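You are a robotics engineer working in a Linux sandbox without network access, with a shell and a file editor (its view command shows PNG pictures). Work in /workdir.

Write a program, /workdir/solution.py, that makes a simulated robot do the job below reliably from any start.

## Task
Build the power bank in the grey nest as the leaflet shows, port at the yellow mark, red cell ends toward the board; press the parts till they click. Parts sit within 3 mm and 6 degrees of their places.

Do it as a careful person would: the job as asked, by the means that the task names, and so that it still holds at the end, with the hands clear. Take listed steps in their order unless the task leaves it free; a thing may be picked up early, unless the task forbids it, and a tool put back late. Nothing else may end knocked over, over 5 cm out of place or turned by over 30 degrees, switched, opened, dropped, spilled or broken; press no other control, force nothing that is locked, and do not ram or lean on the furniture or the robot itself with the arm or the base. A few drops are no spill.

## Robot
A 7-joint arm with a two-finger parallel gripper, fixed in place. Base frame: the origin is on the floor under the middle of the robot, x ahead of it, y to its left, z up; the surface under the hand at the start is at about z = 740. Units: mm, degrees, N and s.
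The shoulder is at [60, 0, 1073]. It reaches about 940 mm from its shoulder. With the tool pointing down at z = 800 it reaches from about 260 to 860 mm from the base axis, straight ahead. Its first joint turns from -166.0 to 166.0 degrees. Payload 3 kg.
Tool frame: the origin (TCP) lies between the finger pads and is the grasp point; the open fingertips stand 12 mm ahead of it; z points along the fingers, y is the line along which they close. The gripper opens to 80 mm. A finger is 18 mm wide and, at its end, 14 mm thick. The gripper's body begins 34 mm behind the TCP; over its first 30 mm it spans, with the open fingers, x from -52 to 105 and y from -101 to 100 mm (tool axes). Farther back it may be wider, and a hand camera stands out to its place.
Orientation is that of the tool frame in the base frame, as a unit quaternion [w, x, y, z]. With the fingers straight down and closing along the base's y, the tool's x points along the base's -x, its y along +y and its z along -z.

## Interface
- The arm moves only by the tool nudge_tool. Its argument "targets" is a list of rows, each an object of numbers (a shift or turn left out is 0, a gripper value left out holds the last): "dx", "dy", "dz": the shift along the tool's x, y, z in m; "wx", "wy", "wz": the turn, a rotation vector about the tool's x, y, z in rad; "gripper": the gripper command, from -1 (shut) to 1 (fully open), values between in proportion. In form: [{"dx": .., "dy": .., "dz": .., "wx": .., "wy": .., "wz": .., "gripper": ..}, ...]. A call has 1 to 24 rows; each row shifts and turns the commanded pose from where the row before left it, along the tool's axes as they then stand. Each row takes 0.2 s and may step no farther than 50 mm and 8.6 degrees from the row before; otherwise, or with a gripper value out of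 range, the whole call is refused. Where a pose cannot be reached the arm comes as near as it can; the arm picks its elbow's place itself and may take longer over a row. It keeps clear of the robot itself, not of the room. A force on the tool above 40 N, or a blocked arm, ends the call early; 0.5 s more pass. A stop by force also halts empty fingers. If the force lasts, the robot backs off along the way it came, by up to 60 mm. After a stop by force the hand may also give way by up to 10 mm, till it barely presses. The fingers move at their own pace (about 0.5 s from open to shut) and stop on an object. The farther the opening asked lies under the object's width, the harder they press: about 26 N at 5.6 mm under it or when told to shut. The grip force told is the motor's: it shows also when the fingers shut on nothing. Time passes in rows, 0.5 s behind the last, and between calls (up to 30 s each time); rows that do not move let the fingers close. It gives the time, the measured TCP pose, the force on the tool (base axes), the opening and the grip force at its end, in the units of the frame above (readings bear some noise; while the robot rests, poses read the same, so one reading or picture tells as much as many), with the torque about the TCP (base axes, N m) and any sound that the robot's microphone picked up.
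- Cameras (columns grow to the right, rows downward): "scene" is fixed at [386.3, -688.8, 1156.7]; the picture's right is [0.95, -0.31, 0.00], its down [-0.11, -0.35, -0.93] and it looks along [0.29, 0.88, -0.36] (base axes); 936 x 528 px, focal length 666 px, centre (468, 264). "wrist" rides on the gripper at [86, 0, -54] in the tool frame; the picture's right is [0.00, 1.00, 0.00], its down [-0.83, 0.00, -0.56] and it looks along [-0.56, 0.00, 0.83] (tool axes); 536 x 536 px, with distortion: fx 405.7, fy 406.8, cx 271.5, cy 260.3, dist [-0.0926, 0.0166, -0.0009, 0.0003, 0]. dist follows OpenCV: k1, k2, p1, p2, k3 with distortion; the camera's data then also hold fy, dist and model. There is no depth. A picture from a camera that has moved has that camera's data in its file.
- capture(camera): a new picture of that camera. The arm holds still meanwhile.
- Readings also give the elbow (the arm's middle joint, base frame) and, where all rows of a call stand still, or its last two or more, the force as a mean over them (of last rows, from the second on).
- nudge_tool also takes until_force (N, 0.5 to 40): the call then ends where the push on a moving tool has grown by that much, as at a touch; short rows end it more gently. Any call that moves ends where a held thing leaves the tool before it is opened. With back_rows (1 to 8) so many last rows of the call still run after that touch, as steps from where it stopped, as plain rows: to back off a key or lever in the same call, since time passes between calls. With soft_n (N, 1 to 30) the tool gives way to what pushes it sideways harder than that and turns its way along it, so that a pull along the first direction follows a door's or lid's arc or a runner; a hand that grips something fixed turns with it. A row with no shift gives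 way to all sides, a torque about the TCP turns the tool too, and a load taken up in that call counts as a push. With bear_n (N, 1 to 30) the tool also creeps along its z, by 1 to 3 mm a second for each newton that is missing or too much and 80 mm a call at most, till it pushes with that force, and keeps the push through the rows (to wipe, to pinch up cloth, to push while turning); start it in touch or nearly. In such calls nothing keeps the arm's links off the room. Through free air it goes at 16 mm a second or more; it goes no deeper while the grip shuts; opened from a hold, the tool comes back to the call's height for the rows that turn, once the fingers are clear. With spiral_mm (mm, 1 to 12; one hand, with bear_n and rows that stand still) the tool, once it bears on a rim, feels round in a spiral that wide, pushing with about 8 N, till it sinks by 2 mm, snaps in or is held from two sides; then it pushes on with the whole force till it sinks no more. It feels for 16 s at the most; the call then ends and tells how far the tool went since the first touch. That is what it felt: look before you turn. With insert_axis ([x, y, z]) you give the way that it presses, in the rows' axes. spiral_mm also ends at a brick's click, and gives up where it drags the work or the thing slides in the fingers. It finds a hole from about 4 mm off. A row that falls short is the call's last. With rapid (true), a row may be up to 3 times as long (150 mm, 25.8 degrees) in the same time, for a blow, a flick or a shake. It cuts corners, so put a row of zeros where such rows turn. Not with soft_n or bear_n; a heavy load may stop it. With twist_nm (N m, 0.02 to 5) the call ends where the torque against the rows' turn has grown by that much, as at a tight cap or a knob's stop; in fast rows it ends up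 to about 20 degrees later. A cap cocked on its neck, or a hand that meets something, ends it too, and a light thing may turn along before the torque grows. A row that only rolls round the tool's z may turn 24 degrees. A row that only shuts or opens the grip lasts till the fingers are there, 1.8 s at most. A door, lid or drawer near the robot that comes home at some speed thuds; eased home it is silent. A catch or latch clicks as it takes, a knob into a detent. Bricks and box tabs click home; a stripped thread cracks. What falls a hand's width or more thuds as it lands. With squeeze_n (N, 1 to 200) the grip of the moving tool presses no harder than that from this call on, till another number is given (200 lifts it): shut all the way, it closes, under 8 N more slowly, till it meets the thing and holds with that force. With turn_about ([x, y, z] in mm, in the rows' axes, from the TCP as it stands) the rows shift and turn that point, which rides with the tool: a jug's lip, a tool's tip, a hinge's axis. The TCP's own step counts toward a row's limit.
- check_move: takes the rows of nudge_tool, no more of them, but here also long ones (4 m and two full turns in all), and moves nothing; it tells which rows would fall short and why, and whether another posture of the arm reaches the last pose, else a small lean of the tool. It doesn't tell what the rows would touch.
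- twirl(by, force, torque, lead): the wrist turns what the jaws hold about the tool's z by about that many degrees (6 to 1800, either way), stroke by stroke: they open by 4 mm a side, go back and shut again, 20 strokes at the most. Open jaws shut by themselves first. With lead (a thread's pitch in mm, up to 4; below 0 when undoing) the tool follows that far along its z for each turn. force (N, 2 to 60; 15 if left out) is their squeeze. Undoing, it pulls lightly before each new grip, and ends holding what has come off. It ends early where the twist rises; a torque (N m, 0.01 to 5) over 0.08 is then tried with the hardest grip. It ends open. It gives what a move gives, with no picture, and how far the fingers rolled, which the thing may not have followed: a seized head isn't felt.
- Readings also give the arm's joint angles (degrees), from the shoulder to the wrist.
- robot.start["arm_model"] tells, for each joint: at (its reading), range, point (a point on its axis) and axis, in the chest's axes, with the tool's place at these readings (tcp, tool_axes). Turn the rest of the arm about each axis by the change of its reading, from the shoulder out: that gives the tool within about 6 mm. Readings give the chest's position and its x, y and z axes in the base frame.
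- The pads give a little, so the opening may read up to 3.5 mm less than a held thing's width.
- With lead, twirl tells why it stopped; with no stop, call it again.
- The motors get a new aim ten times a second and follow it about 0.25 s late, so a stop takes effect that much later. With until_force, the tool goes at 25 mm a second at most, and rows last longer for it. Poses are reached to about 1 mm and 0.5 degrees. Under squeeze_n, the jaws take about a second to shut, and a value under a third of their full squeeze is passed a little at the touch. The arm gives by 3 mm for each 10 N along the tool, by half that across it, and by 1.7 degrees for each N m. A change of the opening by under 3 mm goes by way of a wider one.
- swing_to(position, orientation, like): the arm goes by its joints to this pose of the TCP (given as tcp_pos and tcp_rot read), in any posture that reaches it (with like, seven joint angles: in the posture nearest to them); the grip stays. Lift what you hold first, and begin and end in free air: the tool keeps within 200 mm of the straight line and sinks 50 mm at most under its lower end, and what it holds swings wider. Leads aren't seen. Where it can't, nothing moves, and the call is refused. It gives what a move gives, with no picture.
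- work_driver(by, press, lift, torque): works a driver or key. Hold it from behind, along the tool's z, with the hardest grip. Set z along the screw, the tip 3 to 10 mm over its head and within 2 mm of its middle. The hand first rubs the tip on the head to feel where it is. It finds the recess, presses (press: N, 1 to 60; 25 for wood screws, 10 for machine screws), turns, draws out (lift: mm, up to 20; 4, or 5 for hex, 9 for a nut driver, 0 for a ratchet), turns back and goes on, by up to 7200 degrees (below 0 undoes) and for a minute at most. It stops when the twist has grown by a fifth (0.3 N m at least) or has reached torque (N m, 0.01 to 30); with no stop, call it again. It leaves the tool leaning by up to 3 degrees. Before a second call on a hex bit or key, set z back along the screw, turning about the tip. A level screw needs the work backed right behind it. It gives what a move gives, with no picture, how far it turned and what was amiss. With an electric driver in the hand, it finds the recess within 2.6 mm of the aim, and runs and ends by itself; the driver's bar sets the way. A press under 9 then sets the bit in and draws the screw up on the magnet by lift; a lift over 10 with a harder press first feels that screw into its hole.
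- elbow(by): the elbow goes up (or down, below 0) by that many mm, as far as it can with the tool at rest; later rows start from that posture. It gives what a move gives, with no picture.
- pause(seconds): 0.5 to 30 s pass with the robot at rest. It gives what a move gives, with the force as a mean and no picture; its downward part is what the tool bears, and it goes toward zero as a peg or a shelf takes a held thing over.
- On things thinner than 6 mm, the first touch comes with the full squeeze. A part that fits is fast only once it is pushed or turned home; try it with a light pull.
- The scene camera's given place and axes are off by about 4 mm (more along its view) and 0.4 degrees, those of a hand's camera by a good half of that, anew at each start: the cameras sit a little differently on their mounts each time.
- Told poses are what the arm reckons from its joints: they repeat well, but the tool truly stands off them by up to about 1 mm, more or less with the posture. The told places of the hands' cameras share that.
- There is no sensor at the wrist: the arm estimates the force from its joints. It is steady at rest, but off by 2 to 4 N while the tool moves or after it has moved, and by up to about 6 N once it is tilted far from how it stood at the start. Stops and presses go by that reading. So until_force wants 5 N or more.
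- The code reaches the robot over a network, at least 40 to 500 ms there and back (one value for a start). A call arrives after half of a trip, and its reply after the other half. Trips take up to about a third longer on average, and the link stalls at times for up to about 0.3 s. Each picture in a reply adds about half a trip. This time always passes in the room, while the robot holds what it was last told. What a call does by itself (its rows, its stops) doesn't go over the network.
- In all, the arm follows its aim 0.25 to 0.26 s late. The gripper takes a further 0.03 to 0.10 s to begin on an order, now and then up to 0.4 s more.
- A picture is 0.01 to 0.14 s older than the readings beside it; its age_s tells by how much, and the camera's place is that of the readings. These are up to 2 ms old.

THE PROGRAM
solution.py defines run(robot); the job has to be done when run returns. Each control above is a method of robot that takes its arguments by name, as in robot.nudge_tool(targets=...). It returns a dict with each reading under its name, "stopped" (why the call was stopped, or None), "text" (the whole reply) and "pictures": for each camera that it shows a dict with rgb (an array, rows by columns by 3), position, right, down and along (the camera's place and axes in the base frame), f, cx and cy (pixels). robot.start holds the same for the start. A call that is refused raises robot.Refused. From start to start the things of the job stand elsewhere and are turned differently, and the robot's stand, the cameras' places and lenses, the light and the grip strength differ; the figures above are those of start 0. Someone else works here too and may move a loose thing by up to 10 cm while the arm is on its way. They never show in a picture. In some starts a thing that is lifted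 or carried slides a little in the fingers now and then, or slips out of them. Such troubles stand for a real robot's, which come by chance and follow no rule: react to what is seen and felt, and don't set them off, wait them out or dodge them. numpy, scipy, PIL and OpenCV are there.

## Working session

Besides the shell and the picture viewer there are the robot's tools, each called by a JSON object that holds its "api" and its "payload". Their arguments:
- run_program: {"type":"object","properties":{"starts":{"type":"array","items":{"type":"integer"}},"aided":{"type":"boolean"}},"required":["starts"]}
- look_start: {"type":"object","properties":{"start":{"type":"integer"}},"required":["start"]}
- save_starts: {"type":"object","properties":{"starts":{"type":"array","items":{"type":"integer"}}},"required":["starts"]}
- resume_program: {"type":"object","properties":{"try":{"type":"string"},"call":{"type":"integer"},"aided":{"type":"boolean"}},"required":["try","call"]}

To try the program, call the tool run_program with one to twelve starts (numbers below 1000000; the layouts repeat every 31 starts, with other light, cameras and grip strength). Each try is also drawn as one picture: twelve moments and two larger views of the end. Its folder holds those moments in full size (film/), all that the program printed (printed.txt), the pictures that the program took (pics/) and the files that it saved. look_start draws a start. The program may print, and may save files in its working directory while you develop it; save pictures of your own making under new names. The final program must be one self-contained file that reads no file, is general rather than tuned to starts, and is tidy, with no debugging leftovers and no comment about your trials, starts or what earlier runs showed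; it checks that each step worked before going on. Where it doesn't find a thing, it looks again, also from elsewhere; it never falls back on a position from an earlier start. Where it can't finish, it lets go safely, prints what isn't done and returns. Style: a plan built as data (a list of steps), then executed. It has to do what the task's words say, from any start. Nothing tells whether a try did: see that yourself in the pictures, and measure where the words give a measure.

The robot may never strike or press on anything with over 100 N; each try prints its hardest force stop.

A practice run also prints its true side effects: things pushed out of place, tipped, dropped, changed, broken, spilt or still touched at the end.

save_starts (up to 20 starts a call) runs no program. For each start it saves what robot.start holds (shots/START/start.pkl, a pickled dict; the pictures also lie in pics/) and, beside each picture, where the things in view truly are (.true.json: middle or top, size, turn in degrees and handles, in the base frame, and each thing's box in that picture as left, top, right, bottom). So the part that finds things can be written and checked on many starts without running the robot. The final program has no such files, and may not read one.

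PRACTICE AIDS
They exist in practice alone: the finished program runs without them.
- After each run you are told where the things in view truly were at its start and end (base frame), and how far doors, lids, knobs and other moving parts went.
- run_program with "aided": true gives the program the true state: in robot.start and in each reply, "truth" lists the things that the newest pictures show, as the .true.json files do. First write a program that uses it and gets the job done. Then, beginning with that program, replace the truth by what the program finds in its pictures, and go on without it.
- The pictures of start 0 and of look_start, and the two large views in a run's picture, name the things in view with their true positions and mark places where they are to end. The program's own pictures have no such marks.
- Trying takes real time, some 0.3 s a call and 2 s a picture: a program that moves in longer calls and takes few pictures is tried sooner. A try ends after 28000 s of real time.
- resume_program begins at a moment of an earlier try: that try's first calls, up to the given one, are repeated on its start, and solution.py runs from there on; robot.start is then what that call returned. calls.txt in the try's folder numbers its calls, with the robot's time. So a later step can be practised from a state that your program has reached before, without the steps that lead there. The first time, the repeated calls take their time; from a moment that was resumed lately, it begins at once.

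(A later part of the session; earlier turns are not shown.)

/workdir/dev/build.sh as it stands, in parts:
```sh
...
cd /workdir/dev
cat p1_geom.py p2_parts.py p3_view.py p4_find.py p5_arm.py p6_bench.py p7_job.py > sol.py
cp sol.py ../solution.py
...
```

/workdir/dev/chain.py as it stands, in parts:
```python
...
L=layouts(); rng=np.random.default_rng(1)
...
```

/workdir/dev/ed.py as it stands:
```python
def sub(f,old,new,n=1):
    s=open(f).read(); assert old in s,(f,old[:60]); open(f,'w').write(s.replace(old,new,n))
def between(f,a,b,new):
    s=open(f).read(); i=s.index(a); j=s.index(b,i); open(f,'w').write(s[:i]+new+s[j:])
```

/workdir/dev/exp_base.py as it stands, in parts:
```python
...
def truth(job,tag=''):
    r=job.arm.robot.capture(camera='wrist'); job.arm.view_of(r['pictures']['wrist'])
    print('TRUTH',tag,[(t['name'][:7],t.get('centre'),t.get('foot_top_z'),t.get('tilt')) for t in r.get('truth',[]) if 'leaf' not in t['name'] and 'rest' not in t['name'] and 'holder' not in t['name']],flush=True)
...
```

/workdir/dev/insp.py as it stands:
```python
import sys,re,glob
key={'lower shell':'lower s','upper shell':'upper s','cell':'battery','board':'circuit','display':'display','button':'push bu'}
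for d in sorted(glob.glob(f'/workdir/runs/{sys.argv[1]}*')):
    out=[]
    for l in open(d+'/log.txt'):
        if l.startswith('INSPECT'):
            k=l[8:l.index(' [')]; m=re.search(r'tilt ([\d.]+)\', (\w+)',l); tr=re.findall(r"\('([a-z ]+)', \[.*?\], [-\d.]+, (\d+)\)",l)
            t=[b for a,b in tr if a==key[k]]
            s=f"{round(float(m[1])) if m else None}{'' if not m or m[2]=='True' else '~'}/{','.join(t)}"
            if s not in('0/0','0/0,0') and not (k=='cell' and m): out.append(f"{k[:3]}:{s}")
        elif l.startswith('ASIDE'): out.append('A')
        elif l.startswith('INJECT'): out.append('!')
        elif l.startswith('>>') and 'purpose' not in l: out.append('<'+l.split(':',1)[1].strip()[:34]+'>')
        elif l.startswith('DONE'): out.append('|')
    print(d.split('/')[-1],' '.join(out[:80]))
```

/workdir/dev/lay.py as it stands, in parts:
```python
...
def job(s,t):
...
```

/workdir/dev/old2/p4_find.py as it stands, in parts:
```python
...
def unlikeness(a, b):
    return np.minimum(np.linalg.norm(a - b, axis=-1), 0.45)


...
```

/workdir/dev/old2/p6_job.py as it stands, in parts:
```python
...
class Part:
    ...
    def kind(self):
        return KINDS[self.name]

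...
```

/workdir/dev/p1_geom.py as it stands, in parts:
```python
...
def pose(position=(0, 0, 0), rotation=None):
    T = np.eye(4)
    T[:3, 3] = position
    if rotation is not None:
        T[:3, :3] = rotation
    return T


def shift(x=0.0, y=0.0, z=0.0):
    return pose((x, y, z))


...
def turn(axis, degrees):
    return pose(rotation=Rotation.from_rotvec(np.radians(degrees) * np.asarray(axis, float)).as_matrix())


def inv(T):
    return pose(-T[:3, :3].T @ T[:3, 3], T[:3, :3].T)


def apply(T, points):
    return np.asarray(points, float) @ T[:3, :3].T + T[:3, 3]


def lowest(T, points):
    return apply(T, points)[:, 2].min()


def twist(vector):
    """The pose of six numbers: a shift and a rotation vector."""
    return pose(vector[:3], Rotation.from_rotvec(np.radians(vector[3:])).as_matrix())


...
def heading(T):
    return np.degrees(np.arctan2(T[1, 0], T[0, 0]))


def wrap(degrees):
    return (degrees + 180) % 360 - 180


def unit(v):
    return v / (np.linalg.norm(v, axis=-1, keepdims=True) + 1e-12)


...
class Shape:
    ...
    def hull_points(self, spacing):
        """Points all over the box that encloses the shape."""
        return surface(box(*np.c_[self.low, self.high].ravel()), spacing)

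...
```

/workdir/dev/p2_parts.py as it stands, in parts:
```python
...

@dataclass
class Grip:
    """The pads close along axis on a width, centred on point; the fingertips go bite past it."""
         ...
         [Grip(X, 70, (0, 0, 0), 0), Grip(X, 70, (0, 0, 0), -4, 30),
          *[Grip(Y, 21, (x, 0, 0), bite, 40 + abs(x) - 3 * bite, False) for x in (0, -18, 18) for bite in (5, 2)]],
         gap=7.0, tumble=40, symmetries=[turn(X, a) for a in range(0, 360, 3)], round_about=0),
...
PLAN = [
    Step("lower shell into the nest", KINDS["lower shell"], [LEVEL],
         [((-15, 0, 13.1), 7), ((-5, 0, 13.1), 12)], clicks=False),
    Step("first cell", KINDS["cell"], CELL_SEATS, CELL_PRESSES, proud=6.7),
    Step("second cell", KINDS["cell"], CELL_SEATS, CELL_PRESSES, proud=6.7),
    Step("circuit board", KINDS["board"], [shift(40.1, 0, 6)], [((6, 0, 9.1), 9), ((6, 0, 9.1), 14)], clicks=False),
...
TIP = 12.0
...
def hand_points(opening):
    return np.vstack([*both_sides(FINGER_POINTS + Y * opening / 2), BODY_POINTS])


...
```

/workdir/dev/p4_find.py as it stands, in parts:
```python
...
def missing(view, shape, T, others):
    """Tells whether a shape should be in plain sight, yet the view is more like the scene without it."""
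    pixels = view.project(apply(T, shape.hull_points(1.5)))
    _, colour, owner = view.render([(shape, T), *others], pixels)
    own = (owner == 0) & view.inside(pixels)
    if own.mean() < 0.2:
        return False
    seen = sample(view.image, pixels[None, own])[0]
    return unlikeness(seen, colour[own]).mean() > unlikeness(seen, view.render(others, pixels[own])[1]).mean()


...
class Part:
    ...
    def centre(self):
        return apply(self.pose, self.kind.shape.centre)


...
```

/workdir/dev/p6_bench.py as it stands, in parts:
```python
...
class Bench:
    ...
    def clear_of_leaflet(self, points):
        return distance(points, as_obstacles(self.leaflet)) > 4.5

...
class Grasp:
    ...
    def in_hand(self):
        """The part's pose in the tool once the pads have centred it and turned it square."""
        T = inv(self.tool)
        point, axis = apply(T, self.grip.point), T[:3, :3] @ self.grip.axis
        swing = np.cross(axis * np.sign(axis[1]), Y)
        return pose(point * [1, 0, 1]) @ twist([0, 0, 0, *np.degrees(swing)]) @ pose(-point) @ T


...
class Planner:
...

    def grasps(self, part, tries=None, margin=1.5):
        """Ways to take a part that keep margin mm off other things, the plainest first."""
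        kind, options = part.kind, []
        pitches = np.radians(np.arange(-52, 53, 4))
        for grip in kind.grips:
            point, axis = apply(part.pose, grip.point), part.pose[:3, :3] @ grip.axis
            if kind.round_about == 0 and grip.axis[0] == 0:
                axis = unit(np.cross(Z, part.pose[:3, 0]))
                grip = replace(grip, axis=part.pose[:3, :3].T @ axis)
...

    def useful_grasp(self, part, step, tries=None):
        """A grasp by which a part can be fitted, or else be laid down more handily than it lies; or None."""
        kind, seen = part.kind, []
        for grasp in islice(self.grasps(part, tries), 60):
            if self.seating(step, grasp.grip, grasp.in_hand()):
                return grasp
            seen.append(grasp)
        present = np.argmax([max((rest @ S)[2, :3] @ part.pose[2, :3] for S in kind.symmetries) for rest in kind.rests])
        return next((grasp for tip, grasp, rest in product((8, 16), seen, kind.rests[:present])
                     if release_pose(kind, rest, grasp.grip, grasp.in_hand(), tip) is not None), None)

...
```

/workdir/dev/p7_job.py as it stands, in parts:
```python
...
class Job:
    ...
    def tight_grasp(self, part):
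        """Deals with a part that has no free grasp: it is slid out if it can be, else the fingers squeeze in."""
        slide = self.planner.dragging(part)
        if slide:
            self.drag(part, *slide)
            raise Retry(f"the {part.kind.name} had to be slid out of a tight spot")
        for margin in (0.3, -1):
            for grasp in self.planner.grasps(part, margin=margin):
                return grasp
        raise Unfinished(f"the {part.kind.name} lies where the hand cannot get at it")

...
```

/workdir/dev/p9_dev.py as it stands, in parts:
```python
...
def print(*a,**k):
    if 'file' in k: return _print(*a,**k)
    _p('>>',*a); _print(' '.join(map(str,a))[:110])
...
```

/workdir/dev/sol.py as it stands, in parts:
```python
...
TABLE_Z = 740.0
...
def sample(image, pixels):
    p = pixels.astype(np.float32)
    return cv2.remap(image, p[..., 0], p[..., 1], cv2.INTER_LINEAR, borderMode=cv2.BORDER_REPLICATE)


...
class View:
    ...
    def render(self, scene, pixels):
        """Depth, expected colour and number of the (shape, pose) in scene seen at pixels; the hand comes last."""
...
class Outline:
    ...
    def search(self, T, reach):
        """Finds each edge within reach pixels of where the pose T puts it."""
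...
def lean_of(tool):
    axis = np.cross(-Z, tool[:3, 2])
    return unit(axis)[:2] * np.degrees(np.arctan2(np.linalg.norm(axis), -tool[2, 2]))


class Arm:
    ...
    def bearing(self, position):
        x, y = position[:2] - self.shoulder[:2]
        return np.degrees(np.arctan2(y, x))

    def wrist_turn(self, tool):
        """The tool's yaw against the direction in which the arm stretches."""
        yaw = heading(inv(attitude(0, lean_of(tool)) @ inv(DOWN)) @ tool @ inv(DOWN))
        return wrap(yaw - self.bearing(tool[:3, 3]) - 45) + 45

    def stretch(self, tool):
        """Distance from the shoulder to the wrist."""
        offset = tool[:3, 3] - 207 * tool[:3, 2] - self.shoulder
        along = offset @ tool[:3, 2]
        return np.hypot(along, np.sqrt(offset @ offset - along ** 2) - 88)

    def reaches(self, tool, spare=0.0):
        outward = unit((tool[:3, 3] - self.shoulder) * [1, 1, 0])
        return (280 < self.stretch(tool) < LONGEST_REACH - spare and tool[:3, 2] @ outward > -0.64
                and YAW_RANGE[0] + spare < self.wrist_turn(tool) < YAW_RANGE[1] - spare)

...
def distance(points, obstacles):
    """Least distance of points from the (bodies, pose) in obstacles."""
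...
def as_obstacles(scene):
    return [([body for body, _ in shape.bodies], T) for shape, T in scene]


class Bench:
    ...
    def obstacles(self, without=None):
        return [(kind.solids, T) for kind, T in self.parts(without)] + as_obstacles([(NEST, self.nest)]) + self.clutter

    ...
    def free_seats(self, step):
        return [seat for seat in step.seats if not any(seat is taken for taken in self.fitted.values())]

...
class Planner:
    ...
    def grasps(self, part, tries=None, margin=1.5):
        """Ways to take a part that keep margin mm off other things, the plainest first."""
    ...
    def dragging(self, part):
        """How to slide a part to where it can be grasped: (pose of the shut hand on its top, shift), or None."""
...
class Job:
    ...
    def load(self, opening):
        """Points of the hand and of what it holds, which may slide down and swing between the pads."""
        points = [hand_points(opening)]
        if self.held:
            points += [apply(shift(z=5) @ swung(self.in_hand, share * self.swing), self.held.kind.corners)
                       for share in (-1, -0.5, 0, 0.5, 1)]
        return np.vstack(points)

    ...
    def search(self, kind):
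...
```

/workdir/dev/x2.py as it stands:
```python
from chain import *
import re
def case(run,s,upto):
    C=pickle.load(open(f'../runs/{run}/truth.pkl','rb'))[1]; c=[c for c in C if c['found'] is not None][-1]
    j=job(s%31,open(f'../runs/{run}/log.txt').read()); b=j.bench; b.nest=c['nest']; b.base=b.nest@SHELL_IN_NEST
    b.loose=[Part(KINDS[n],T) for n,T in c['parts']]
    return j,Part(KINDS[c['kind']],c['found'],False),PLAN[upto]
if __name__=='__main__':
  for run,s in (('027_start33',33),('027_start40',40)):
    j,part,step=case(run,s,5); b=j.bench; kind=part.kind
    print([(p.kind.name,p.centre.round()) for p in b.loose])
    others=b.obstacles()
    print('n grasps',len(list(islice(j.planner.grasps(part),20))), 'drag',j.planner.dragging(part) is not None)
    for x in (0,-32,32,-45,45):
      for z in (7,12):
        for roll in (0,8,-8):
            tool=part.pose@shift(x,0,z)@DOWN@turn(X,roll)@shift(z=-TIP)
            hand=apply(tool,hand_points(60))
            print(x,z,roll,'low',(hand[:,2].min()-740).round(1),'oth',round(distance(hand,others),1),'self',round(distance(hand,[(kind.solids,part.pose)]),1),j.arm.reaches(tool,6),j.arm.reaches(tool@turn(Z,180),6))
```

{"api": "run_program", "payload": {"starts": [48,49,50,51,52,53], "aided": true}}

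```text
start 48: the program ran to its end; ended at 543 s after 256 calls; force stops 0; side effects: none; picture: runs/031_start48/film.png
truly, at the start (base frame, mm): lower shell middle [630.0, 333.0, 749.0], turned 128.0 degrees; circuit board middle [661.0, -24.0, 746.0], turned 166.0 degrees; battery cell middle [816.0, 248.0, 750.0], turned -24.0 degrees; battery cell middle [716.0, 479.0, 750.0], turned 146.0 degrees; display module middle [787.0, 86.0, 747.0], turned -7.0 degrees; upper shell middle [843.0, -162.0, 749.0], turned 94.0 degrees; push button middle [739.0, 24.0, 747.0], turned 149.0 degrees; small parts holder middle [640.0, -160.0, 744.0], turned -90.0 degrees
truly, at the end (base frame, mm): lower shell middle [680.0, 140.0, 759.0], turned -90.0 degrees; display module middle [681.0, 108.0, 766.0], turned 89.0 degrees; upper shell middle [681.0, 140.0, 769.0], turned -90.0 degrees; push button middle [664.0, 109.0, 777.0], turned -138.0 degrees; small parts holder middle [640.0, -160.0, 744.0], turned -90.0 degrees; cell rest middle [755.0, 360.0, 743.0], turned -90.0 degrees; power bank leaflet middle [967.0, 155.0, 873.0], turned -90.0 degrees
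The power bank is built.

start 49: the program ran to its end; ended at 512 s after 262 calls; force stops 0; side effects: none; picture: runs/031_start49/film.png
truly, at the start (base frame, mm): lower shell middle [590.0, 22.0, 749.0], turned -22.0 degrees; circuit board middle [674.0, -99.0, 746.0], turned 109.0 degrees; battery cell middle [642.0, 228.0, 750.0], turned 20.0 degrees; battery cell middle [839.0, 219.0, 750.0], turned 70.0 degrees; display module middle [795.0, -26.0, 747.0], turned -127.0 degrees; upper shell middle [486.0, -155.0, 749.0], turned -137.0 degrees; push button middle [761.0, -278.0, 747.0], turned 61.0 degrees; small parts holder middle [690.0, -210.0, 744.0], turned -90.0 degrees
truly, at the end (base frame, mm): lower shell middle [730.0, 89.0, 759.0], turned -90.0 degrees; display module middle [730.0, 57.0, 766.0], turned -90.0 degrees; upper shell middle [730.0, 89.0, 769.0], turned -90.0 degrees; push button middle [713.0, 58.0, 776.0], turned 121.0 degrees; small parts holder middle [690.0, -210.0, 744.0], turned -90.0 degrees; cell rest middle [805.0, 310.0, 743.0], turned -90.0 degrees; power bank leaflet middle [1015.0, -1.0, 873.0], turned -88.0 degrees
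The power bank is built.

start 50: the program ran to its end; ended at 600 s after 280 calls; force stops 0; side effects: none; picture: runs/031_start50/film.png
truly, at the start (base frame, mm): lower shell middle [594.0, 331.0, 749.0], turned 6.0 degrees; circuit board middle [560.0, 118.0, 746.0], turned 111.0 degrees; battery cell middle [704.0, 434.0, 750.0], turned -54.0 degrees; battery cell middle [818.0, 377.0, 750.0], turned -23.0 degrees; display module middle [585.0, 170.0, 747.0], turned -39.0 degrees; upper shell middle [788.0, -42.0, 749.0], turned 98.0 degrees; push button middle [489.0, -9.0, 747.0], turned -98.0 degrees; small parts holder middle [690.0, -60.0, 744.0], turned -90.0 degrees
truly, at the end (base frame, mm): lower shell middle [730.0, 240.0, 759.0], turned -90.0 degrees; display module middle [730.0, 207.0, 766.0], turned -90.0 degrees; upper shell middle [730.0, 240.0, 770.0], turned -90.0 degrees; push button middle [714.0, 208.0, 778.0], turned -38.0 degrees; small parts holder middle [690.0, -60.0, 744.0], turned -90.0 degrees; cell rest middle [805.0, 460.0, 743.0], turned -90.0 degrees; power bank leaflet middle [1022.0, 190.0, 873.0], turned -89.0 degrees
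The power bank is built.

start 51: the program ran to its end; ended at 264 s after 103 calls; force stops 0; side effects: none; picture: runs/031_start51/film.png
truly, at the start (base frame, mm): lower shell middle [530.0, 73.0, 749.0], turned 4.0 degrees; circuit board middle [577.0, -21.0, 746.0], turned 68.0 degrees; battery cell middle [685.0, 406.0, 750.0], turned 17.0 degrees; battery cell middle [878.0, 258.0, 751.0], turned 100.0 degrees; display module middle [588.0, -82.0, 747.0], turned -128.0 degrees; upper shell middle [667.0, -124.0, 749.0], turned -104.0 degrees; push button middle [812.0, 38.0, 747.0], turned -98.0 degrees; small parts holder middle [640.0, -260.0, 744.0], turned -90.0 degrees
truly, at the end (base frame, mm): lower shell middle [679.0, 39.0, 759.0], turned -90.0 degrees; circuit board middle [577.0, -21.0, 746.0], turned 68.0 degrees; battery cell middle [692.0, 55.0, 763.0], turned -90.0 degrees; battery cell middle [900.0, 209.0, 751.0], turned 127.0 degrees; display module middle [588.0, -82.0, 747.0], turned -128.0 degrees; upper shell middle [667.0, -124.0, 749.0], turned -104.0 degrees; push button middle [812.0, 38.0, 747.0], turned -98.0 degrees; cell rest middle [741.0, 220.0, 743.0], turned -79.0 degrees; power bank leaflet middle [965.0, -39.0, 873.0], turned -85.0 degrees
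second cell: the cell is no longer where it was
Stopped: the cell lies where the hand cannot get at it
Not done: second cell, circuit board, display module, upper shell, push button.

start 52: the program ran to its end; ended at 793 s after 363 calls; force stops 0; side effects: none; picture: runs/031_start52/film.png
truly, at the start (base frame, mm): lower shell middle [489.0, 211.0, 749.0], turned -157.0 degrees; circuit board middle [605.0, -25.0, 746.0], turned 128.0 degrees; battery cell middle [760.0, 427.0, 750.0], turned -101.0 degrees; battery cell middle [832.0, 389.0, 750.0], turned 155.0 degrees; display module middle [558.0, 56.0, 747.0], turned -86.0 degrees; upper shell middle [765.0, -60.0, 749.0], turned 28.0 degrees; push button middle [810.0, -252.0, 747.0], turned -64.0 degrees
truly, at the end (base frame, mm): lower shell middle [730.0, 90.0, 759.0], turned -90.0 degrees; display module middle [730.0, 57.0, 766.0], turned -90.0 degrees; upper shell middle [730.0, 90.0, 770.0], turned -91.0 degrees; push button middle [714.0, 59.0, 778.0], turned 150.0 degrees; small parts holder middle [690.0, -210.0, 744.0], turned -90.0 degrees; cell rest middle [805.0, 310.0, 743.0], turned -90.0 degrees; power bank leaflet middle [1012.0, 87.0, 873.0], turned -91.0 degrees
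first cell: the cell is no longer where it was
first cell: stopped in row 14: the held thing left the tool; the commanded pose is now the measured one
push button: stopped in row 13: the held thing left the tool; the commanded pose is now the measured one
The power bank is built.

start 53: the program ran to its end; ended at 511 s after 282 calls; force stops 0; side effects: none; picture: runs/031_start53/film.png
truly, at the start (base frame, mm): lower shell middle [550.0, 310.0, 749.0], turned 30.0 degrees; circuit board middle [537.0, 177.0, 746.0], turned -74.0 degrees; battery cell middle [755.0, 367.0, 750.0], turned -169.0 degrees; battery cell middle [638.0, 519.0, 750.0], turned -153.0 degrees; display module middle [763.0, 122.0, 747.0], turned 161.0 degrees; upper shell middle [869.0, -64.0, 749.0], turned 125.0 degrees; push button middle [603.0, 44.0, 747.0], turned 105.0 degrees
truly, at the end (base frame, mm): lower shell middle [681.0, 240.0, 759.0], turned -90.0 degrees; display module middle [681.0, 207.0, 766.0], turned -91.0 degrees; upper shell middle [681.0, 240.0, 769.0], turned -90.0 degrees; push button middle [664.0, 208.0, 776.0], turned -141.0 degrees; small parts holder middle [640.0, -60.0, 744.0], turned -90.0 degrees; power bank leaflet middle [928.0, 240.0, 873.0], turned -95.0 degrees; cell rest middle [755.0, 460.0, 743.0], turned -90.0 degrees
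The power bank is built.
```

```bash
cd /workdir/dev; python3 insp.py 031; grep -h REVIEW ../runs/031*/log.txt | python3 -c "
import sys,re,collections
d=collections.defaultdict(list)
for l in sys.stdin:
    m=re.search(r'REVIEW (.*) pic \d+ own (\S+) with (\S+) without (\S+)',l); d[m[1]].append(tuple(map(float,m.groups()[1:])))
for k,v in d.items():
    v=sorted(v,key=lambda x:x[2]-x[1]); print(k,len(v),[x for x in v if x[0]>=0.2][:4],'hidden',sorted(set(x[0] for x in v if x[0]<0.2))[-4:])
"
```

```text
lower shell 37 [(0.32, 0.227, 0.415), (0.31, 0.222, 0.431), (0.32, 0.213, 0.43), (0.32, 0.215, 0.433)] hidden [0.1, 0.11, 0.12]
cell 36 [(0.67, 0.249, 0.433), (0.67, 0.249, 0.435), (0.67, 0.244, 0.434), (0.68, 0.228, 0.429)] hidden []
board 10 [(0.65, 0.245, 0.423), (0.39, 0.21, 0.431), (0.42, 0.212, 0.437), (0.42, 0.213, 0.439)] hidden []
display 15 [(0.25, 0.36, 0.373), (0.24, 0.355, 0.38), (0.26, 0.334, 0.369), (0.25, 0.329, 0.377)] hidden []
upper shell 10 [(0.92, 0.106, 0.401), (0.94, 0.099, 0.403), (0.92, 0.092, 0.399), (0.92, 0.09, 0.398)] hidden []
button 5 [(0.44, 0.193, 0.34), (0.46, 0.134, 0.414), (0.46, 0.122, 0.429), (0.47, 0.123, 0.433)] hidden []
Traceback (most recent call last):
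  File "/workdir/dev/insp.py", line 13, in <module>
    elif l.startswith('>>') and 'purpose' not in l: out.append('<'+l.split(':',1)[1].strip()[:34]+'>')
                                                                   ~~~~~~~~~~~~~~^^^
IndexError: list index out of range
```

```bash
cd /workdir/dev; sed -i "s/l.split(':',1)\[1\]/l.split(':',1)[-1]/; s/elif l.startswith('>>') and 'purpose' not in l/elif l.startswith('>>') and 'purpose' not in l and 'is built' not in l/" insp.py; python3 insp.py 031; grep -E "INSPECT|leaflet" ../runs/031_start51/log.txt | cut -c1-260; cat > x3.py <<'EOF'
from x2 import *
j,part,step=case('031_start51',51,2); part.flat=True; b=j.bench; kind=part.kind; arm=j.arm
print(arm.shoulder,part.centre)
for grip in kind.grips[:1]+kind.grips[2:]:
    point=apply(part.pose,grip.point); axis=part.pose[:3,:3]@grip.axis
    if grip.axis[0]==0: axis=unit(np.cross(Z,part.pose[:3,0]))
    best=[]
    for across in (axis,-axis):
        down=unit(across*across[2]-Z); level=pose(point,np.c_[np.cross(across,down),across,down])
        for pitch in range(-52,53,8):
          for roll in (0,-8,8,-16,16):
            tool=level@turn(X,roll)@turn(Y,pitch)@shift(0,0,grip.bite-TIP)
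            hand=apply(tool,hand_points(grip.width+7))
            if arm.reaches(tool,6): best.append((round(min(distance(hand,as_obstacles(b.leaflet)),99),1),pitch,roll,round(arm.stretch(tool)),round(hand[:,2].min()-740,1)))
    print(grip.width,grip.point,len(best),[tuple(map(float,x)) for x in sorted(best)[::-1][:4]])
print(j.planner.dragging(part))
EOF
OMP_NUM_THREADS=1 python3 x3.py
```

```text
031_start48 | | | | | | but:4~/0 |
031_start49 | | | | | | |
031_start50 | | A | | | | |
031_start51 | | <the cell is no longer where it was> <the cell lies where the hand canno> <second cell, circuit board, displa>
031_start52 | <the cell is no longer where it was> <stopped in row 14: the held thing > cel:None/0 cel:None/0 | cel:None/141 | | | | <stopped in row 13: the held thing > but:72/72 A |
031_start53 | | | A | | | but:4~/0 |
   leaflet [('[874.61, -42.74, 740.0] yaw 4.59 tilt 0.0', array([  -6.5       , -214.68775058,    0.        ]), array([190.       , 210.7596006, 267.       ]))] clutter [[638.0, -259.0], [638.0, -259.0], [716.0, 215.0], [737.0, 219.0], [734.0, 221.0]]
INSPECT lower shell [530.  73. 749.] ([529.1, 73.3, 749.9], '[529.08, 73.25, 741.04] yaw 4.28 tilt 0.1', True) truth [('lower s', [530.0, 73.0, 749.0], 4.0, 0)]
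INSPECT cell [685. 407. 750.] ([683.6, 406.3, 751.1], '[683.73, 406.34, 751.12] yaw 17.35 tilt 0.4', True) truth [('battery', [685.0, 406.0, 750.0], 17.0, 0)]
INSPECT cell [879. 259. 750.] ([876.8, 258.2, 751.3], '[876.77, 258.33, 751.32] yaw 99.48 tilt 0.2', True) truth [('battery', [878.0, 258.0, 751.0], 100.0, 173)]
INSPECT cell [903. 202. 750.] ([899.2, 208.7, 751.6], '[899.16, 208.83, 751.55] yaw 126.57 tilt 0.2', True) truth [('battery', [900.0, 209.0, 751.0], 127.0, 20)]
[6.010e+01 1.000e-01 1.073e+03] [899.23596358 208.7344715  751.55014843]
70 (0, 0, 0) 16 [(-27.2, -52.0, 16.0, 687.0, -31.2), (-29.7, -44.0, 16.0, 687.0, -17.0), (-33.1, -28.0, 16.0, 699.0, -7.0), (-33.8, -36.0, 16.0, 690.0, -8.1)]
21 (0, 0, 0) 0 []
21 (0, 0, 0) 0 []
21 (-18, 0, 0) 0 []
21 (-18, 0, 0) 0 []
21 (18, 0, 0) 0 []
21 (18, 0, 0) 0 []
None
```

View /workdir/runs/031_start51/film.png

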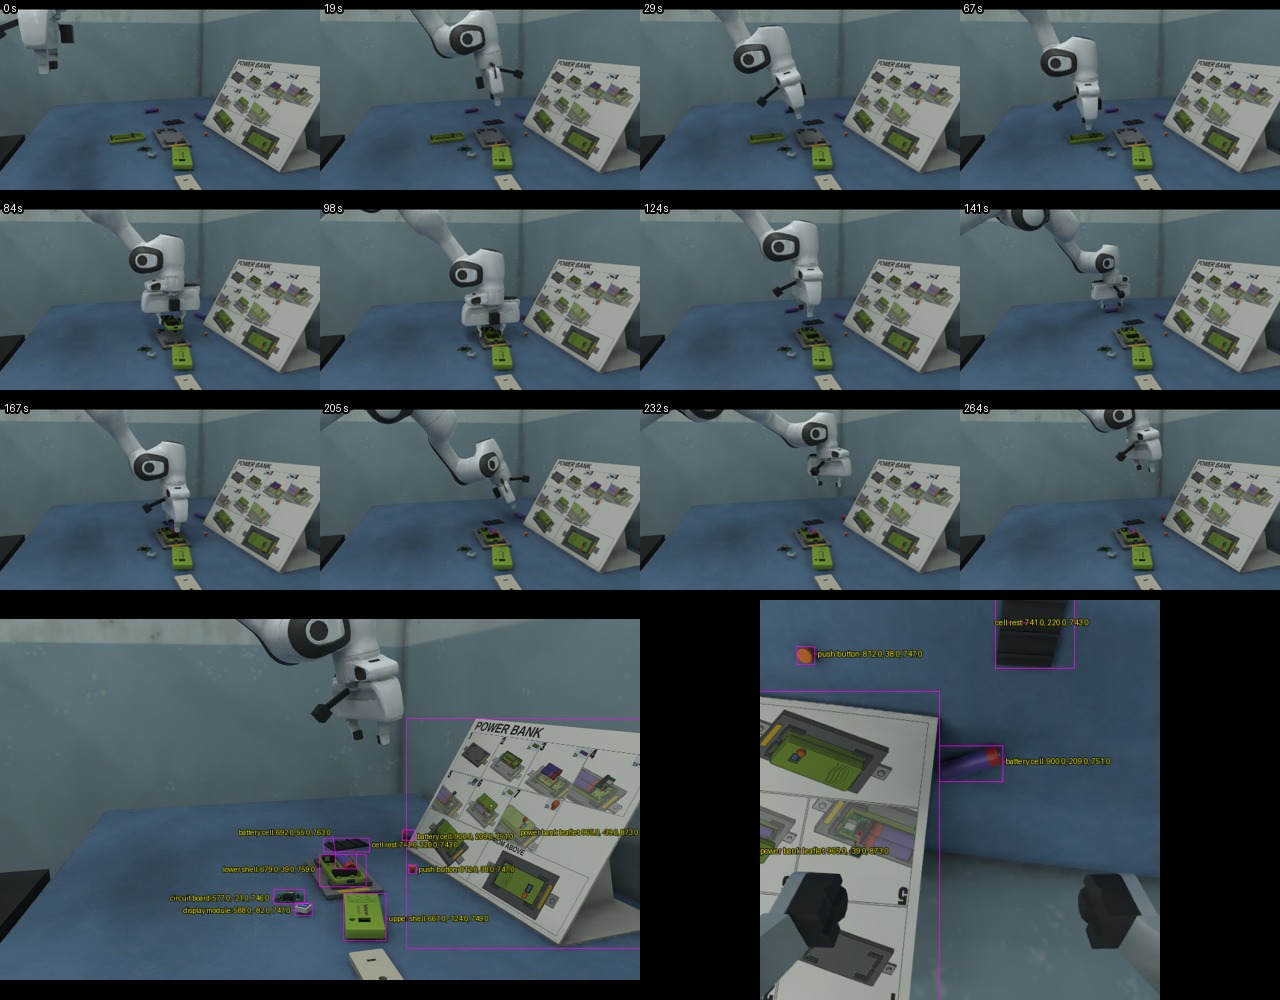

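```bash
cd /workdir/dev; cat > x.py <<'EOF'
import glob,re,pickle,numpy as np
for d in sorted(glob.glob('../runs/0[1-9]*')):
    try: T,C=pickle.load(open(d+'/truth.pkl','rb')); log=open(d+'/log.txt').read()
    except Exception: continue
    for m in re.finditer(r'>> (.*?): the (.*?) is no longer',log):
        before=re.findall(r'INSPECT '+m[2]+r'.*',log[:m.start()]); after=[x for x in re.findall(r'INSPECT '+m[2]+r'.*',log[m.start():]) if 'None' not in x]
        if before and after and 'INJECT' not in log[log.rfind('DONE',0,m.start())+1:m.start()]:
            f=lambda s:(np.array(eval(re.search(r"'(\[.*?\])",s)[1])),float(re.search(r'yaw (\S+)',s)[1]))
            try: (a,ya),(b,yb)=f(before[-1]),f(after[0])
            except Exception: continue
            print(d[8:],m[2],a[:2].round(),b[:2].round(),np.linalg.norm(a-b).round(),round((yb-ya+180)%360-180))
EOF
python3 x.py; ls -d ../runs/0[12][0-9]_* ../runs/03* | wc -l
```

```text
021_start3 cell [711. 318.] [663. 400.] 95.0 109
021_start5 lower shell [545. 201.] [517. 246.] 53.0 2
022_start13 lower shell [561. 118.] [513. 137.] 52.0 -4
022_start13 cell [674. 126.] [674. 126.] 0.0 0
022_start13 cell [674. 126.] [674. 126.] 1.0 0
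022_start13 cell [674. 126.] [674. 126.] 0.0 0
022_start13 cell [674. 126.] [674. 126.] 0.0 0
022_start13 cell [674. 126.] [674. 126.] 0.0 0
022_start13 cell [674. 126.] [674. 126.] 0.0 0
022_start13 cell [674. 126.] [674. 126.] 0.0 0
022_start13 cell [674. 126.] [674. 126.] 0.0 0
022_start13 cell [674. 126.] [674. 126.] 0.0 0
022_start13 cell [674. 126.] [674. 126.] 0.0 0
022_start14 cell [814. 298.] [732. 295.] 82.0 0
022_start15 lower shell [533. 144.] [481. 173.] 59.0 -9
022_start17 cell [814. 248.] [732. 265.] 83.0 1
022_start21 cell [761. 426.] [761. 426.] 0.0 0
022_start21 display [559.  55.] [525. -39.] 100.0 23
023_start23 button [662.  67.] [610. 150.] 98.0 0
023_start24 cell [859. 274.] [858. 274.] 0.0 0
023_start24 cell [858. 274.] [858. 274.] 0.0 0
023_start24 cell [858. 274.] [859. 274.] 0.0 0
023_start25 lower shell [570. 211.] [529. 284.] 84.0 1
023_start30 cell [853. 307.] [853. 307.] 0.0 0
024_start25 display [ 724. -361.] [ 821. -361.] 97.0 0
026_start40 lower shell [ 494. -137.] [ 442. -140.] 52.0 1
031_start51 cell [877. 258.] [899. 209.] 54.0 27
031_start52 cell [759. 427.] [716. 369.] 73.0 -6
85
```

```bash
cd /workdir/dev; cat > mc.py <<'EOF'
from chain import *
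seed=int(sys.argv[1]); N=int(sys.argv[2]); rng=np.random.default_rng(seed)
bad=[]; cnt={'grasp':0,'drag':0,'tight':0,'none':0}
def make(s,upto,idx,d):
    j=job(s,L[s]); b=j.bench
    for step in PLAN[:upto]:
        c=[p for p in b.loose if p.kind is step.kind]
        c=sorted(c,key=lambda p:np.linalg.norm(p.centre-j.arm.shoulder))
        if c: b.loose.remove(c[0])
        b.fitted[step]=b.free_seats(step)[0]
    step=PLAN[upto]; c=sorted([p for p in b.loose if p.kind is step.kind],key=lambda p:np.linalg.norm(p.centre-j.arm.shoulder))
    if not c: return None
    part=c[0]; part.pose=shift(*d)@part.pose
    return j,part,step
if __name__=='__main__':
  t0=time.time()
  while sum(cnt.values())<N and time.time()-t0<float(sys.argv[3]):
    s=int(rng.choice(sorted(L))); upto=int(rng.integers(7)); a=rng.uniform(0,6.283); d=rng.uniform(50,100)*np.array([np.cos(a),np.sin(a)])
    r=make(s,upto,0,d)
    if r is None: continue
    j,part,step=r; b=j.bench
    if distance(apply(part.pose,part.kind.shape.hull_points(5)),b.obstacles(part)+as_obstacles(b.leaflet))<4: continue
    if next(j.planner.grasps(part),None): cnt['grasp']+=1; continue
    if j.planner.dragging(part): k='drag'
    elif next(j.planner.grasps(part,margin=-1),None): k='tight'
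    else: k='none'
    cnt[k]+=1
    T=b.leaflet[0][1]; print(k,s,upto,d.round(1).tolist(),part.kind.name,part.centre[:2].round(),'r',np.linalg.norm(part.centre[:2]-[60,0]).round(),'yaw',round(wrap(heading(part.pose)-j.arm.bearing(part.centre))),'leaf',apply(inv(T),part.centre)[:2].round(),flush=True)
    if k=='none': bad.append((s,upto,d))
  print(cnt); pickle.dump(bad,open(f'bad{seed}.pkl','wb'))
EOF
export OMP_NUM_THREADS=1 OPENBLAS_NUM_THREADS=1; (python3 mc.py 1 400 480 > c1.txt & python3 mc.py 2 400 480 > c2.txt; wait; cat c1.txt c2.txt)
```

```text
drag 25 2 [15.6, -63.3] cell [874. 281.] r 861.0 yaw -163 leaf [ 38. 295.]
none 9 6 [-8.9, -79.6] button [ 858. -427.] r 905.0 yaw 28 leaf [ -23. -334.]
none 7 2 [53.7, 6.7] cell [860. 479.] r 933.0 yaw 83 leaf [-13. 275.]
drag 17 5 [50.6, 20.7] upper shell [ 895. -140.] r 847.0 yaw 103 leaf [  18. -295.]
none 2 2 [70.6, 68.4] cell [893. 441.] r 943.0 yaw 137 leaf [ 65. 338.]
none 9 6 [37.8, -91.5] button [ 905. -439.] r 952.0 yaw 27 leaf [  23. -348.]
none 21 2 [92.7, -32.0] cell [925. 358.] r 936.0 yaw 133 leaf [ -1. 269.]
none 20 2 [92.4, -33.5] cell [972. 225.] r 939.0 yaw 84 leaf [120. 263.]
none 9 6 [-10.3, -90.9] button [ 856. -439.] r 909.0 yaw 29 leaf [ -25. -345.]
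none 19 2 [56.5, 51.1] cell [876. 430.] r 922.0 yaw -51 leaf [-52. 242.]
none 25 2 [48.9, -45.4] cell [907. 299.] r 898.0 yaw -163 leaf [ 71. 313.]
none 17 5 [87.3, -26.5] upper shell [ 932. -187.] r 892.0 yaw 106 leaf [  55. -342.]
none 19 2 [18.5, 62.4] cell [838. 441.] r 895.0 yaw -53 leaf [-89. 254.]
drag 10 0 [44.3, 72.3] lower shell [714. 570.] r 868.0 yaw -112 leaf [-161.  303.]
none 27 2 [62.8, 69.2] cell [887. 435.] r 934.0 yaw 148 leaf [-57. 353.]
none 15 4 [55.0, -52.1] display [ 942. -163.] r 897.0 yaw 124 leaf [  46. -330.]
{'grasp': 384, 'drag': 3, 'tight': 0, 'none': 13}
none 20 2 [86.6, -6.3] cell [966. 252.] r 940.0 yaw 83 leaf [116. 290.]
none 2 2 [52.7, 50.0] cell [875. 422.] r 918.0 yaw 138 leaf [ 46. 321.]
none 15 4 [51.3, 26.4] display [939. -84.] r 883.0 yaw 119 leaf [  45. -252.]
none 9 6 [16.4, -97.0] button [ 883. -445.] r 936.0 yaw 28 leaf [   1. -353.]
none 7 2 [52.0, 33.4] cell [858. 506.] r 945.0 yaw 81 leaf [-15. 301.]
drag 14 5 [55.6, -59.9] upper shell [ 860. -180.] r 820.0 yaw 90 leaf [ -28. -319.]
none 2 2 [41.9, 55.6] cell [865. 428.] r 911.0 yaw 137 leaf [ 35. 328.]
none 30 4 [77.8, -44.3] display [962. -91.] r 907.0 yaw 17 leaf [  81. -297.]
none 22 5 [83.5, 7.0] upper shell [953. -56.] r 895.0 yaw 129 leaf [ 141. -292.]
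drag 22 5 [54.6, -12.2] upper shell [924. -75.] r 868.0 yaw 130 leaf [ 114. -314.]
{'grasp': 390, 'drag': 2, 'tight': 0, 'none': 8}
```

```bash
cd /workdir/dev; cat > x.py <<'EOF'
from ed import *
between('p6_bench.py','    def grasps(self','    def useful_grasp','''    def approaches(self, part, skews):
        """Poses of the tool that put the pads on a part: (cost, grip, pose, skew), in no order.

        A skew turns the pads about the upright, away from the part's sides; they turn it square as they close.
        """
        kind = part.kind
        for grip, skew, side in product(kind.grips, skews, (1, -1)):
            axis = part.pose[:3, :3] @ grip.axis
            if kind.round_about == 0 and grip.axis[0] == 0:
                axis = unit(np.cross(Z, part.pose[:3, 0]))
                grip = replace(grip, axis=part.pose[:3, :3].T @ axis)
            if abs(axis[2]) > 0.7:
                continue
            across = side * apply(turn(Z, skew), axis)
            down = unit(across * across[2] - Z)
            level = pose(apply(part.pose, grip.point), np.c_[np.cross(across, down), across, down])
            cost = grip.cost + 60 * abs(axis[2]) + abs(self.arm.wrist_turn(level) - 45) / 60 + abs(skew)
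            for pitch, pitched in PITCHES.items():
                x, _, z = part.pose[:3, :3].T @ (level @ pitched)[:3, 2] * 0.9999
                askew = np.degrees(abs(np.arcsin(x)) if kind.round_about == 0 else np.arccos(-z))
                for roll, rolled in ROLLS.items():
                    if grip.width * abs(rolled[1, 2]) < 10:
                        yield (cost + 0.4 * abs(pitch) + 0.6 * askew + 2.5 * abs(roll), grip,
                               level @ rolled @ pitched, abs(roll) <= 4 and not skew)

    def grasps(self, part, tries=None, margin=1.5, skews=(0,)):
        """Ways to take a part that keep margin mm off other things, the plainest first."""
        kind, others = part.kind, self.bench.obstacles(part) + self.bench.snags
        floor = lowest(part.pose, kind.corners) if part.flat else TABLE_Z
        for _, grip, aimed, square in sorted(self.approaches(part, skews), key=lambda option: option[0])[:tries]:
            aimed, grip = aimed @ shift(z=grip.bite - TIP), replace(grip, fitting=grip.fitting and square)
            if not self.arm.reaches(aimed, 6):
                continue
            for room in (26, 18) if any(skews) else (12, 7):
                opening = min(80, grip.width + room)
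                points = hand_points(opening)
                lift = max(0, floor + 1 - lowest(aimed, points))
                if lift > 7 * abs(aimed[2, 0]):
                    continue
                tool = aimed @ shift(lift and lift / aimed[2, 0])
                hand, grasp = apply(tool, points), Grasp(grip, inv(part.pose) @ tool, opening)
                if (self.bench.clear_of_leaflet(hand) and distance(hand, [(kind.solids, part.pose)]) > 0.5
                        and min(distance(hand - back * tool[:3, 2], others) for back in (0, 15)) > margin
                        and distance(hand_points(grip.width + 1), [(kind.solids, grasp.in_hand())]) > 0):
                    yield grasp
                    break

    def skewed_grasp(self, part):
        """A grasp that turns a part on the table, where it has room for that, or None."""
        others = self.bench.obstacles(part) + as_obstacles(self.bench.leaflet)
        body = part.kind.shape.hull_points(5)
        return next((grasp for grasp in self.grasps(part, skews=(15, -15, 28, -28, 40, -40))
                     if distance(apply(part.pose @ grasp.tool @ grasp.in_hand(), body), others) > 0), None)

''')
sub('p6_bench.py','''(cost, grip, pose, skew), in no order.''','''(cost, grip, pose, whether it is square to the part).''')
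sub('p6_bench.py','''@dataclass
class Grasp:''','''PITCHES = {angle: turn(Y, angle) for angle in range(-52, 53, 4)}
ROLLS = {angle: turn(X, angle) for angle in range(-16, 17, 4)}


@dataclass
class Grasp:''')
sub('p6_bench.py','''        return pose(point * [1, 0, 1]) @ twist([0, 0, 0, *np.degrees(swing)]) @ pose(-point) @ T''',
'''        swing = turn(unit(swing), np.degrees(np.arcsin(np.linalg.norm(swing))))
        return pose(point * [1, 0, 1]) @ swing @ pose(-point) @ T''')
sub('p2_parts.py','for x in (0, -18, 18) for bite in (5, 2)]','for x in (0, -15, 15, -28, 28) for bite in (5, 2)]')
sub('p7_job.py','''        """Deals with a part that has no free grasp: it is slid out if it can be, else the fingers squeeze in."""
        slide''','''        """Deals with a part that has no plain grasp: it is turned or slid out, or else the fingers squeeze in."""
        grasp = part.flat and self.planner.skewed_grasp(part)
        if grasp:
            return grasp
        slide''')
sub('p4_find.py','''    if own.mean() < 0.2:
        return False
    seen = sample(view.image, pixels[None, own])[0]
    return unlikeness(seen, colour[own]).mean() > unlikeness(seen, view.render(others, pixels[own])[1]).mean()''',
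'''    if own.mean() < 0.3:
        return False
    seen, without = sample(view.image, pixels[None, own])[0], view.render(others, pixels[own])[1]
    return (unlikeness(seen, colour[own]) - unlikeness(seen, without)).mean() > 0.05''')
EOF
python3 x.py; ./build.sh; cat > x3.py <<'EOF'
from x2 import *
j,part,step=case('031_start51',51,2); part.flat=True; t=time.time()
print(next(j.planner.grasps(part),None),time.time()-t)
g=j.planner.skewed_grasp(part); print(g and (g.grip,g.opening,lean_of(part.pose@g.tool),heading(part.pose@g.tool@g.in_hand())-heading(part.pose)),time.time()-t)
EOF
export OMP_NUM_THREADS=1 OPENBLAS_NUM_THREADS=1; python3 x3.py
python3 - <<'EOF'
from ed import *
sub('mc.py','''    if distance(apply(part.pose,part.kind.shape.hull_points(5)),b.obstacles(part)+as_obstacles(b.leaflet))<4: continue
''','''    P0=shift(*-d)@part.pose; pts=part.kind.shape.hull_points(5); obs=b.obstacles(part)+as_obstacles(b.leaflet)
    for f in np.linspace(0,1,50):
        if distance(apply(shift(*(f*d))@P0,pts),obs)<0.5: break
        last=f
    if f<0.3: continue
    d=d*last; part.pose=shift(*d)@P0
    if np.linalg.norm(part.centre[:2]-[60,0])>882: continue
''')
sub('mc.py',"    if j.planner.dragging(part): k='drag'","    if j.planner.skewed_grasp(part): k='skew'\n    elif j.planner.dragging(part): k='drag'")
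sub('mc.py',"cnt={'grasp':0,","cnt={'grasp':0,'skew':0,")
EOF
(python3 mc.py 1 600 480 > c1.txt & python3 mc.py 2 600 480 > c2.txt; wait; cat c1.txt c2.txt)
```

```text
None 0.16097712516784668
(Grip(axis=array([3.77660440e-17, 9.99999982e-01, 1.90775683e-04]), width=21, point=(15, 0, 0), bite=5, cost=40, fitting=False), 47, array([-15.45899488, -32.51183596]), np.float64(27.999999999825206)) 0.7136657238006592
skew 25 2 [15.6, -63.3] cell [874. 281.] r 861.0 yaw -163 leaf [ 38. 295.]
drag 13 3 [44.5, 39.7] board [833. -44.] r 774.0 yaw 26 leaf [-32.  93.]
skew 17 5 [50.6, 20.7] upper shell [ 895. -140.] r 847.0 yaw 103 leaf [  18. -295.]
drag 13 3 [39.3, -19.7] board [ 827. -104.] r 774.0 yaw 31 leaf [-32.  34.]
none 15 4 [22.9, 53.1] display [910. -58.] r 852.0 yaw 118 leaf [  17. -224.]
drag 25 5 [25.5, -13.6] upper shell [803. -72.] r 746.0 yaw -83 leaf [-33. -58.]
skew 14 3 [21.3, 8.6] board [590. -54.] r 533.0 yaw -18 leaf [-298. -193.]
skew 10 0 [44.3, 72.3] lower shell [714. 570.] r 868.0 yaw -112 leaf [-161.  303.]
skew 10 0 [66.8, 22.9] lower shell [736. 521.] r 854.0 yaw -108 leaf [-145.  251.]
skew 20 2 [6.9, -54.6] cell [886. 204.] r 851.0 yaw 84 leaf [ 33. 249.]
skew 2 3 [30.5, 52.4] board [605.  -1.] r 545.0 yaw -39 leaf [-254.  -82.]
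{'grasp': 589, 'skew': 7, 'drag': 3, 'tight': 0, 'none': 1}
drag 22 5 [22.8, 29.5] upper shell [893. -33.] r 833.0 yaw 127 leaf [  79. -275.]
drag 22 5 [37.7, 28.0] upper shell [908. -35.] r 848.0 yaw 127 leaf [  94. -276.]
skew 4 1 [84.0, -38.2] cell [856. 343.] r 866.0 yaw -84 leaf [-84. 156.]
none 11 6 [22.5, 52.4] button [847.  30.] r 788.0 yaw -2 leaf [  21. -221.]
skew 25 3 [64.5, -5.3] board [606.  13.] r 546.0 yaw -31 leaf [-230.   27.]
skew 4 1 [80.2, -41.0] cell [852. 340.] r 862.0 yaw -83 leaf [-87. 153.]
skew 21 3 [-11.7, 72.6] board [593.  48.] r 536.0 yaw 123 leaf [-328.  -46.]
skew 14 5 [55.6, -59.9] upper shell [ 860. -180.] r 820.0 yaw 90 leaf [ -28. -319.]
drag 13 3 [45.8, 44.9] board [834. -39.] r 775.0 yaw 26 leaf [-31.  99.]
drag 14 0 [52.3, -15.1] lower shell [853. 173.] r 811.0 yaw -101 leaf [-35.  34.]
drag 22 5 [54.6, -12.2] upper shell [924. -75.] r 868.0 yaw 130 leaf [ 114. -314.]
drag 13 3 [33.4, -93.6] board [ 821. -178.] r 782.0 yaw 36 leaf [-31. -40.]
drag 14 0 [48.7, 43.2] lower shell [849. 231.] r 822.0 yaw -105 leaf [-39.  92.]
skew 22 5 [2.6, 29.9] upper shell [872. -33.] r 813.0 yaw 127 leaf [  58. -277.]
skew 9 5 [38.6, -83.2] upper shell [ 808. -362.] r 831.0 yaw -100 leaf [ -69. -266.]
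none 9 6 [10.5, 35.0] button [ 877. -313.] r 875.0 yaw 21 leaf [   3. -220.]
drag 14 0 [48.9, 12.0] lower shell [849. 200.] r 814.0 yaw -103 leaf [-39.  61.]
{'grasp': 583, 'skew': 7, 'drag': 8, 'tight': 0, 'none': 2}
```

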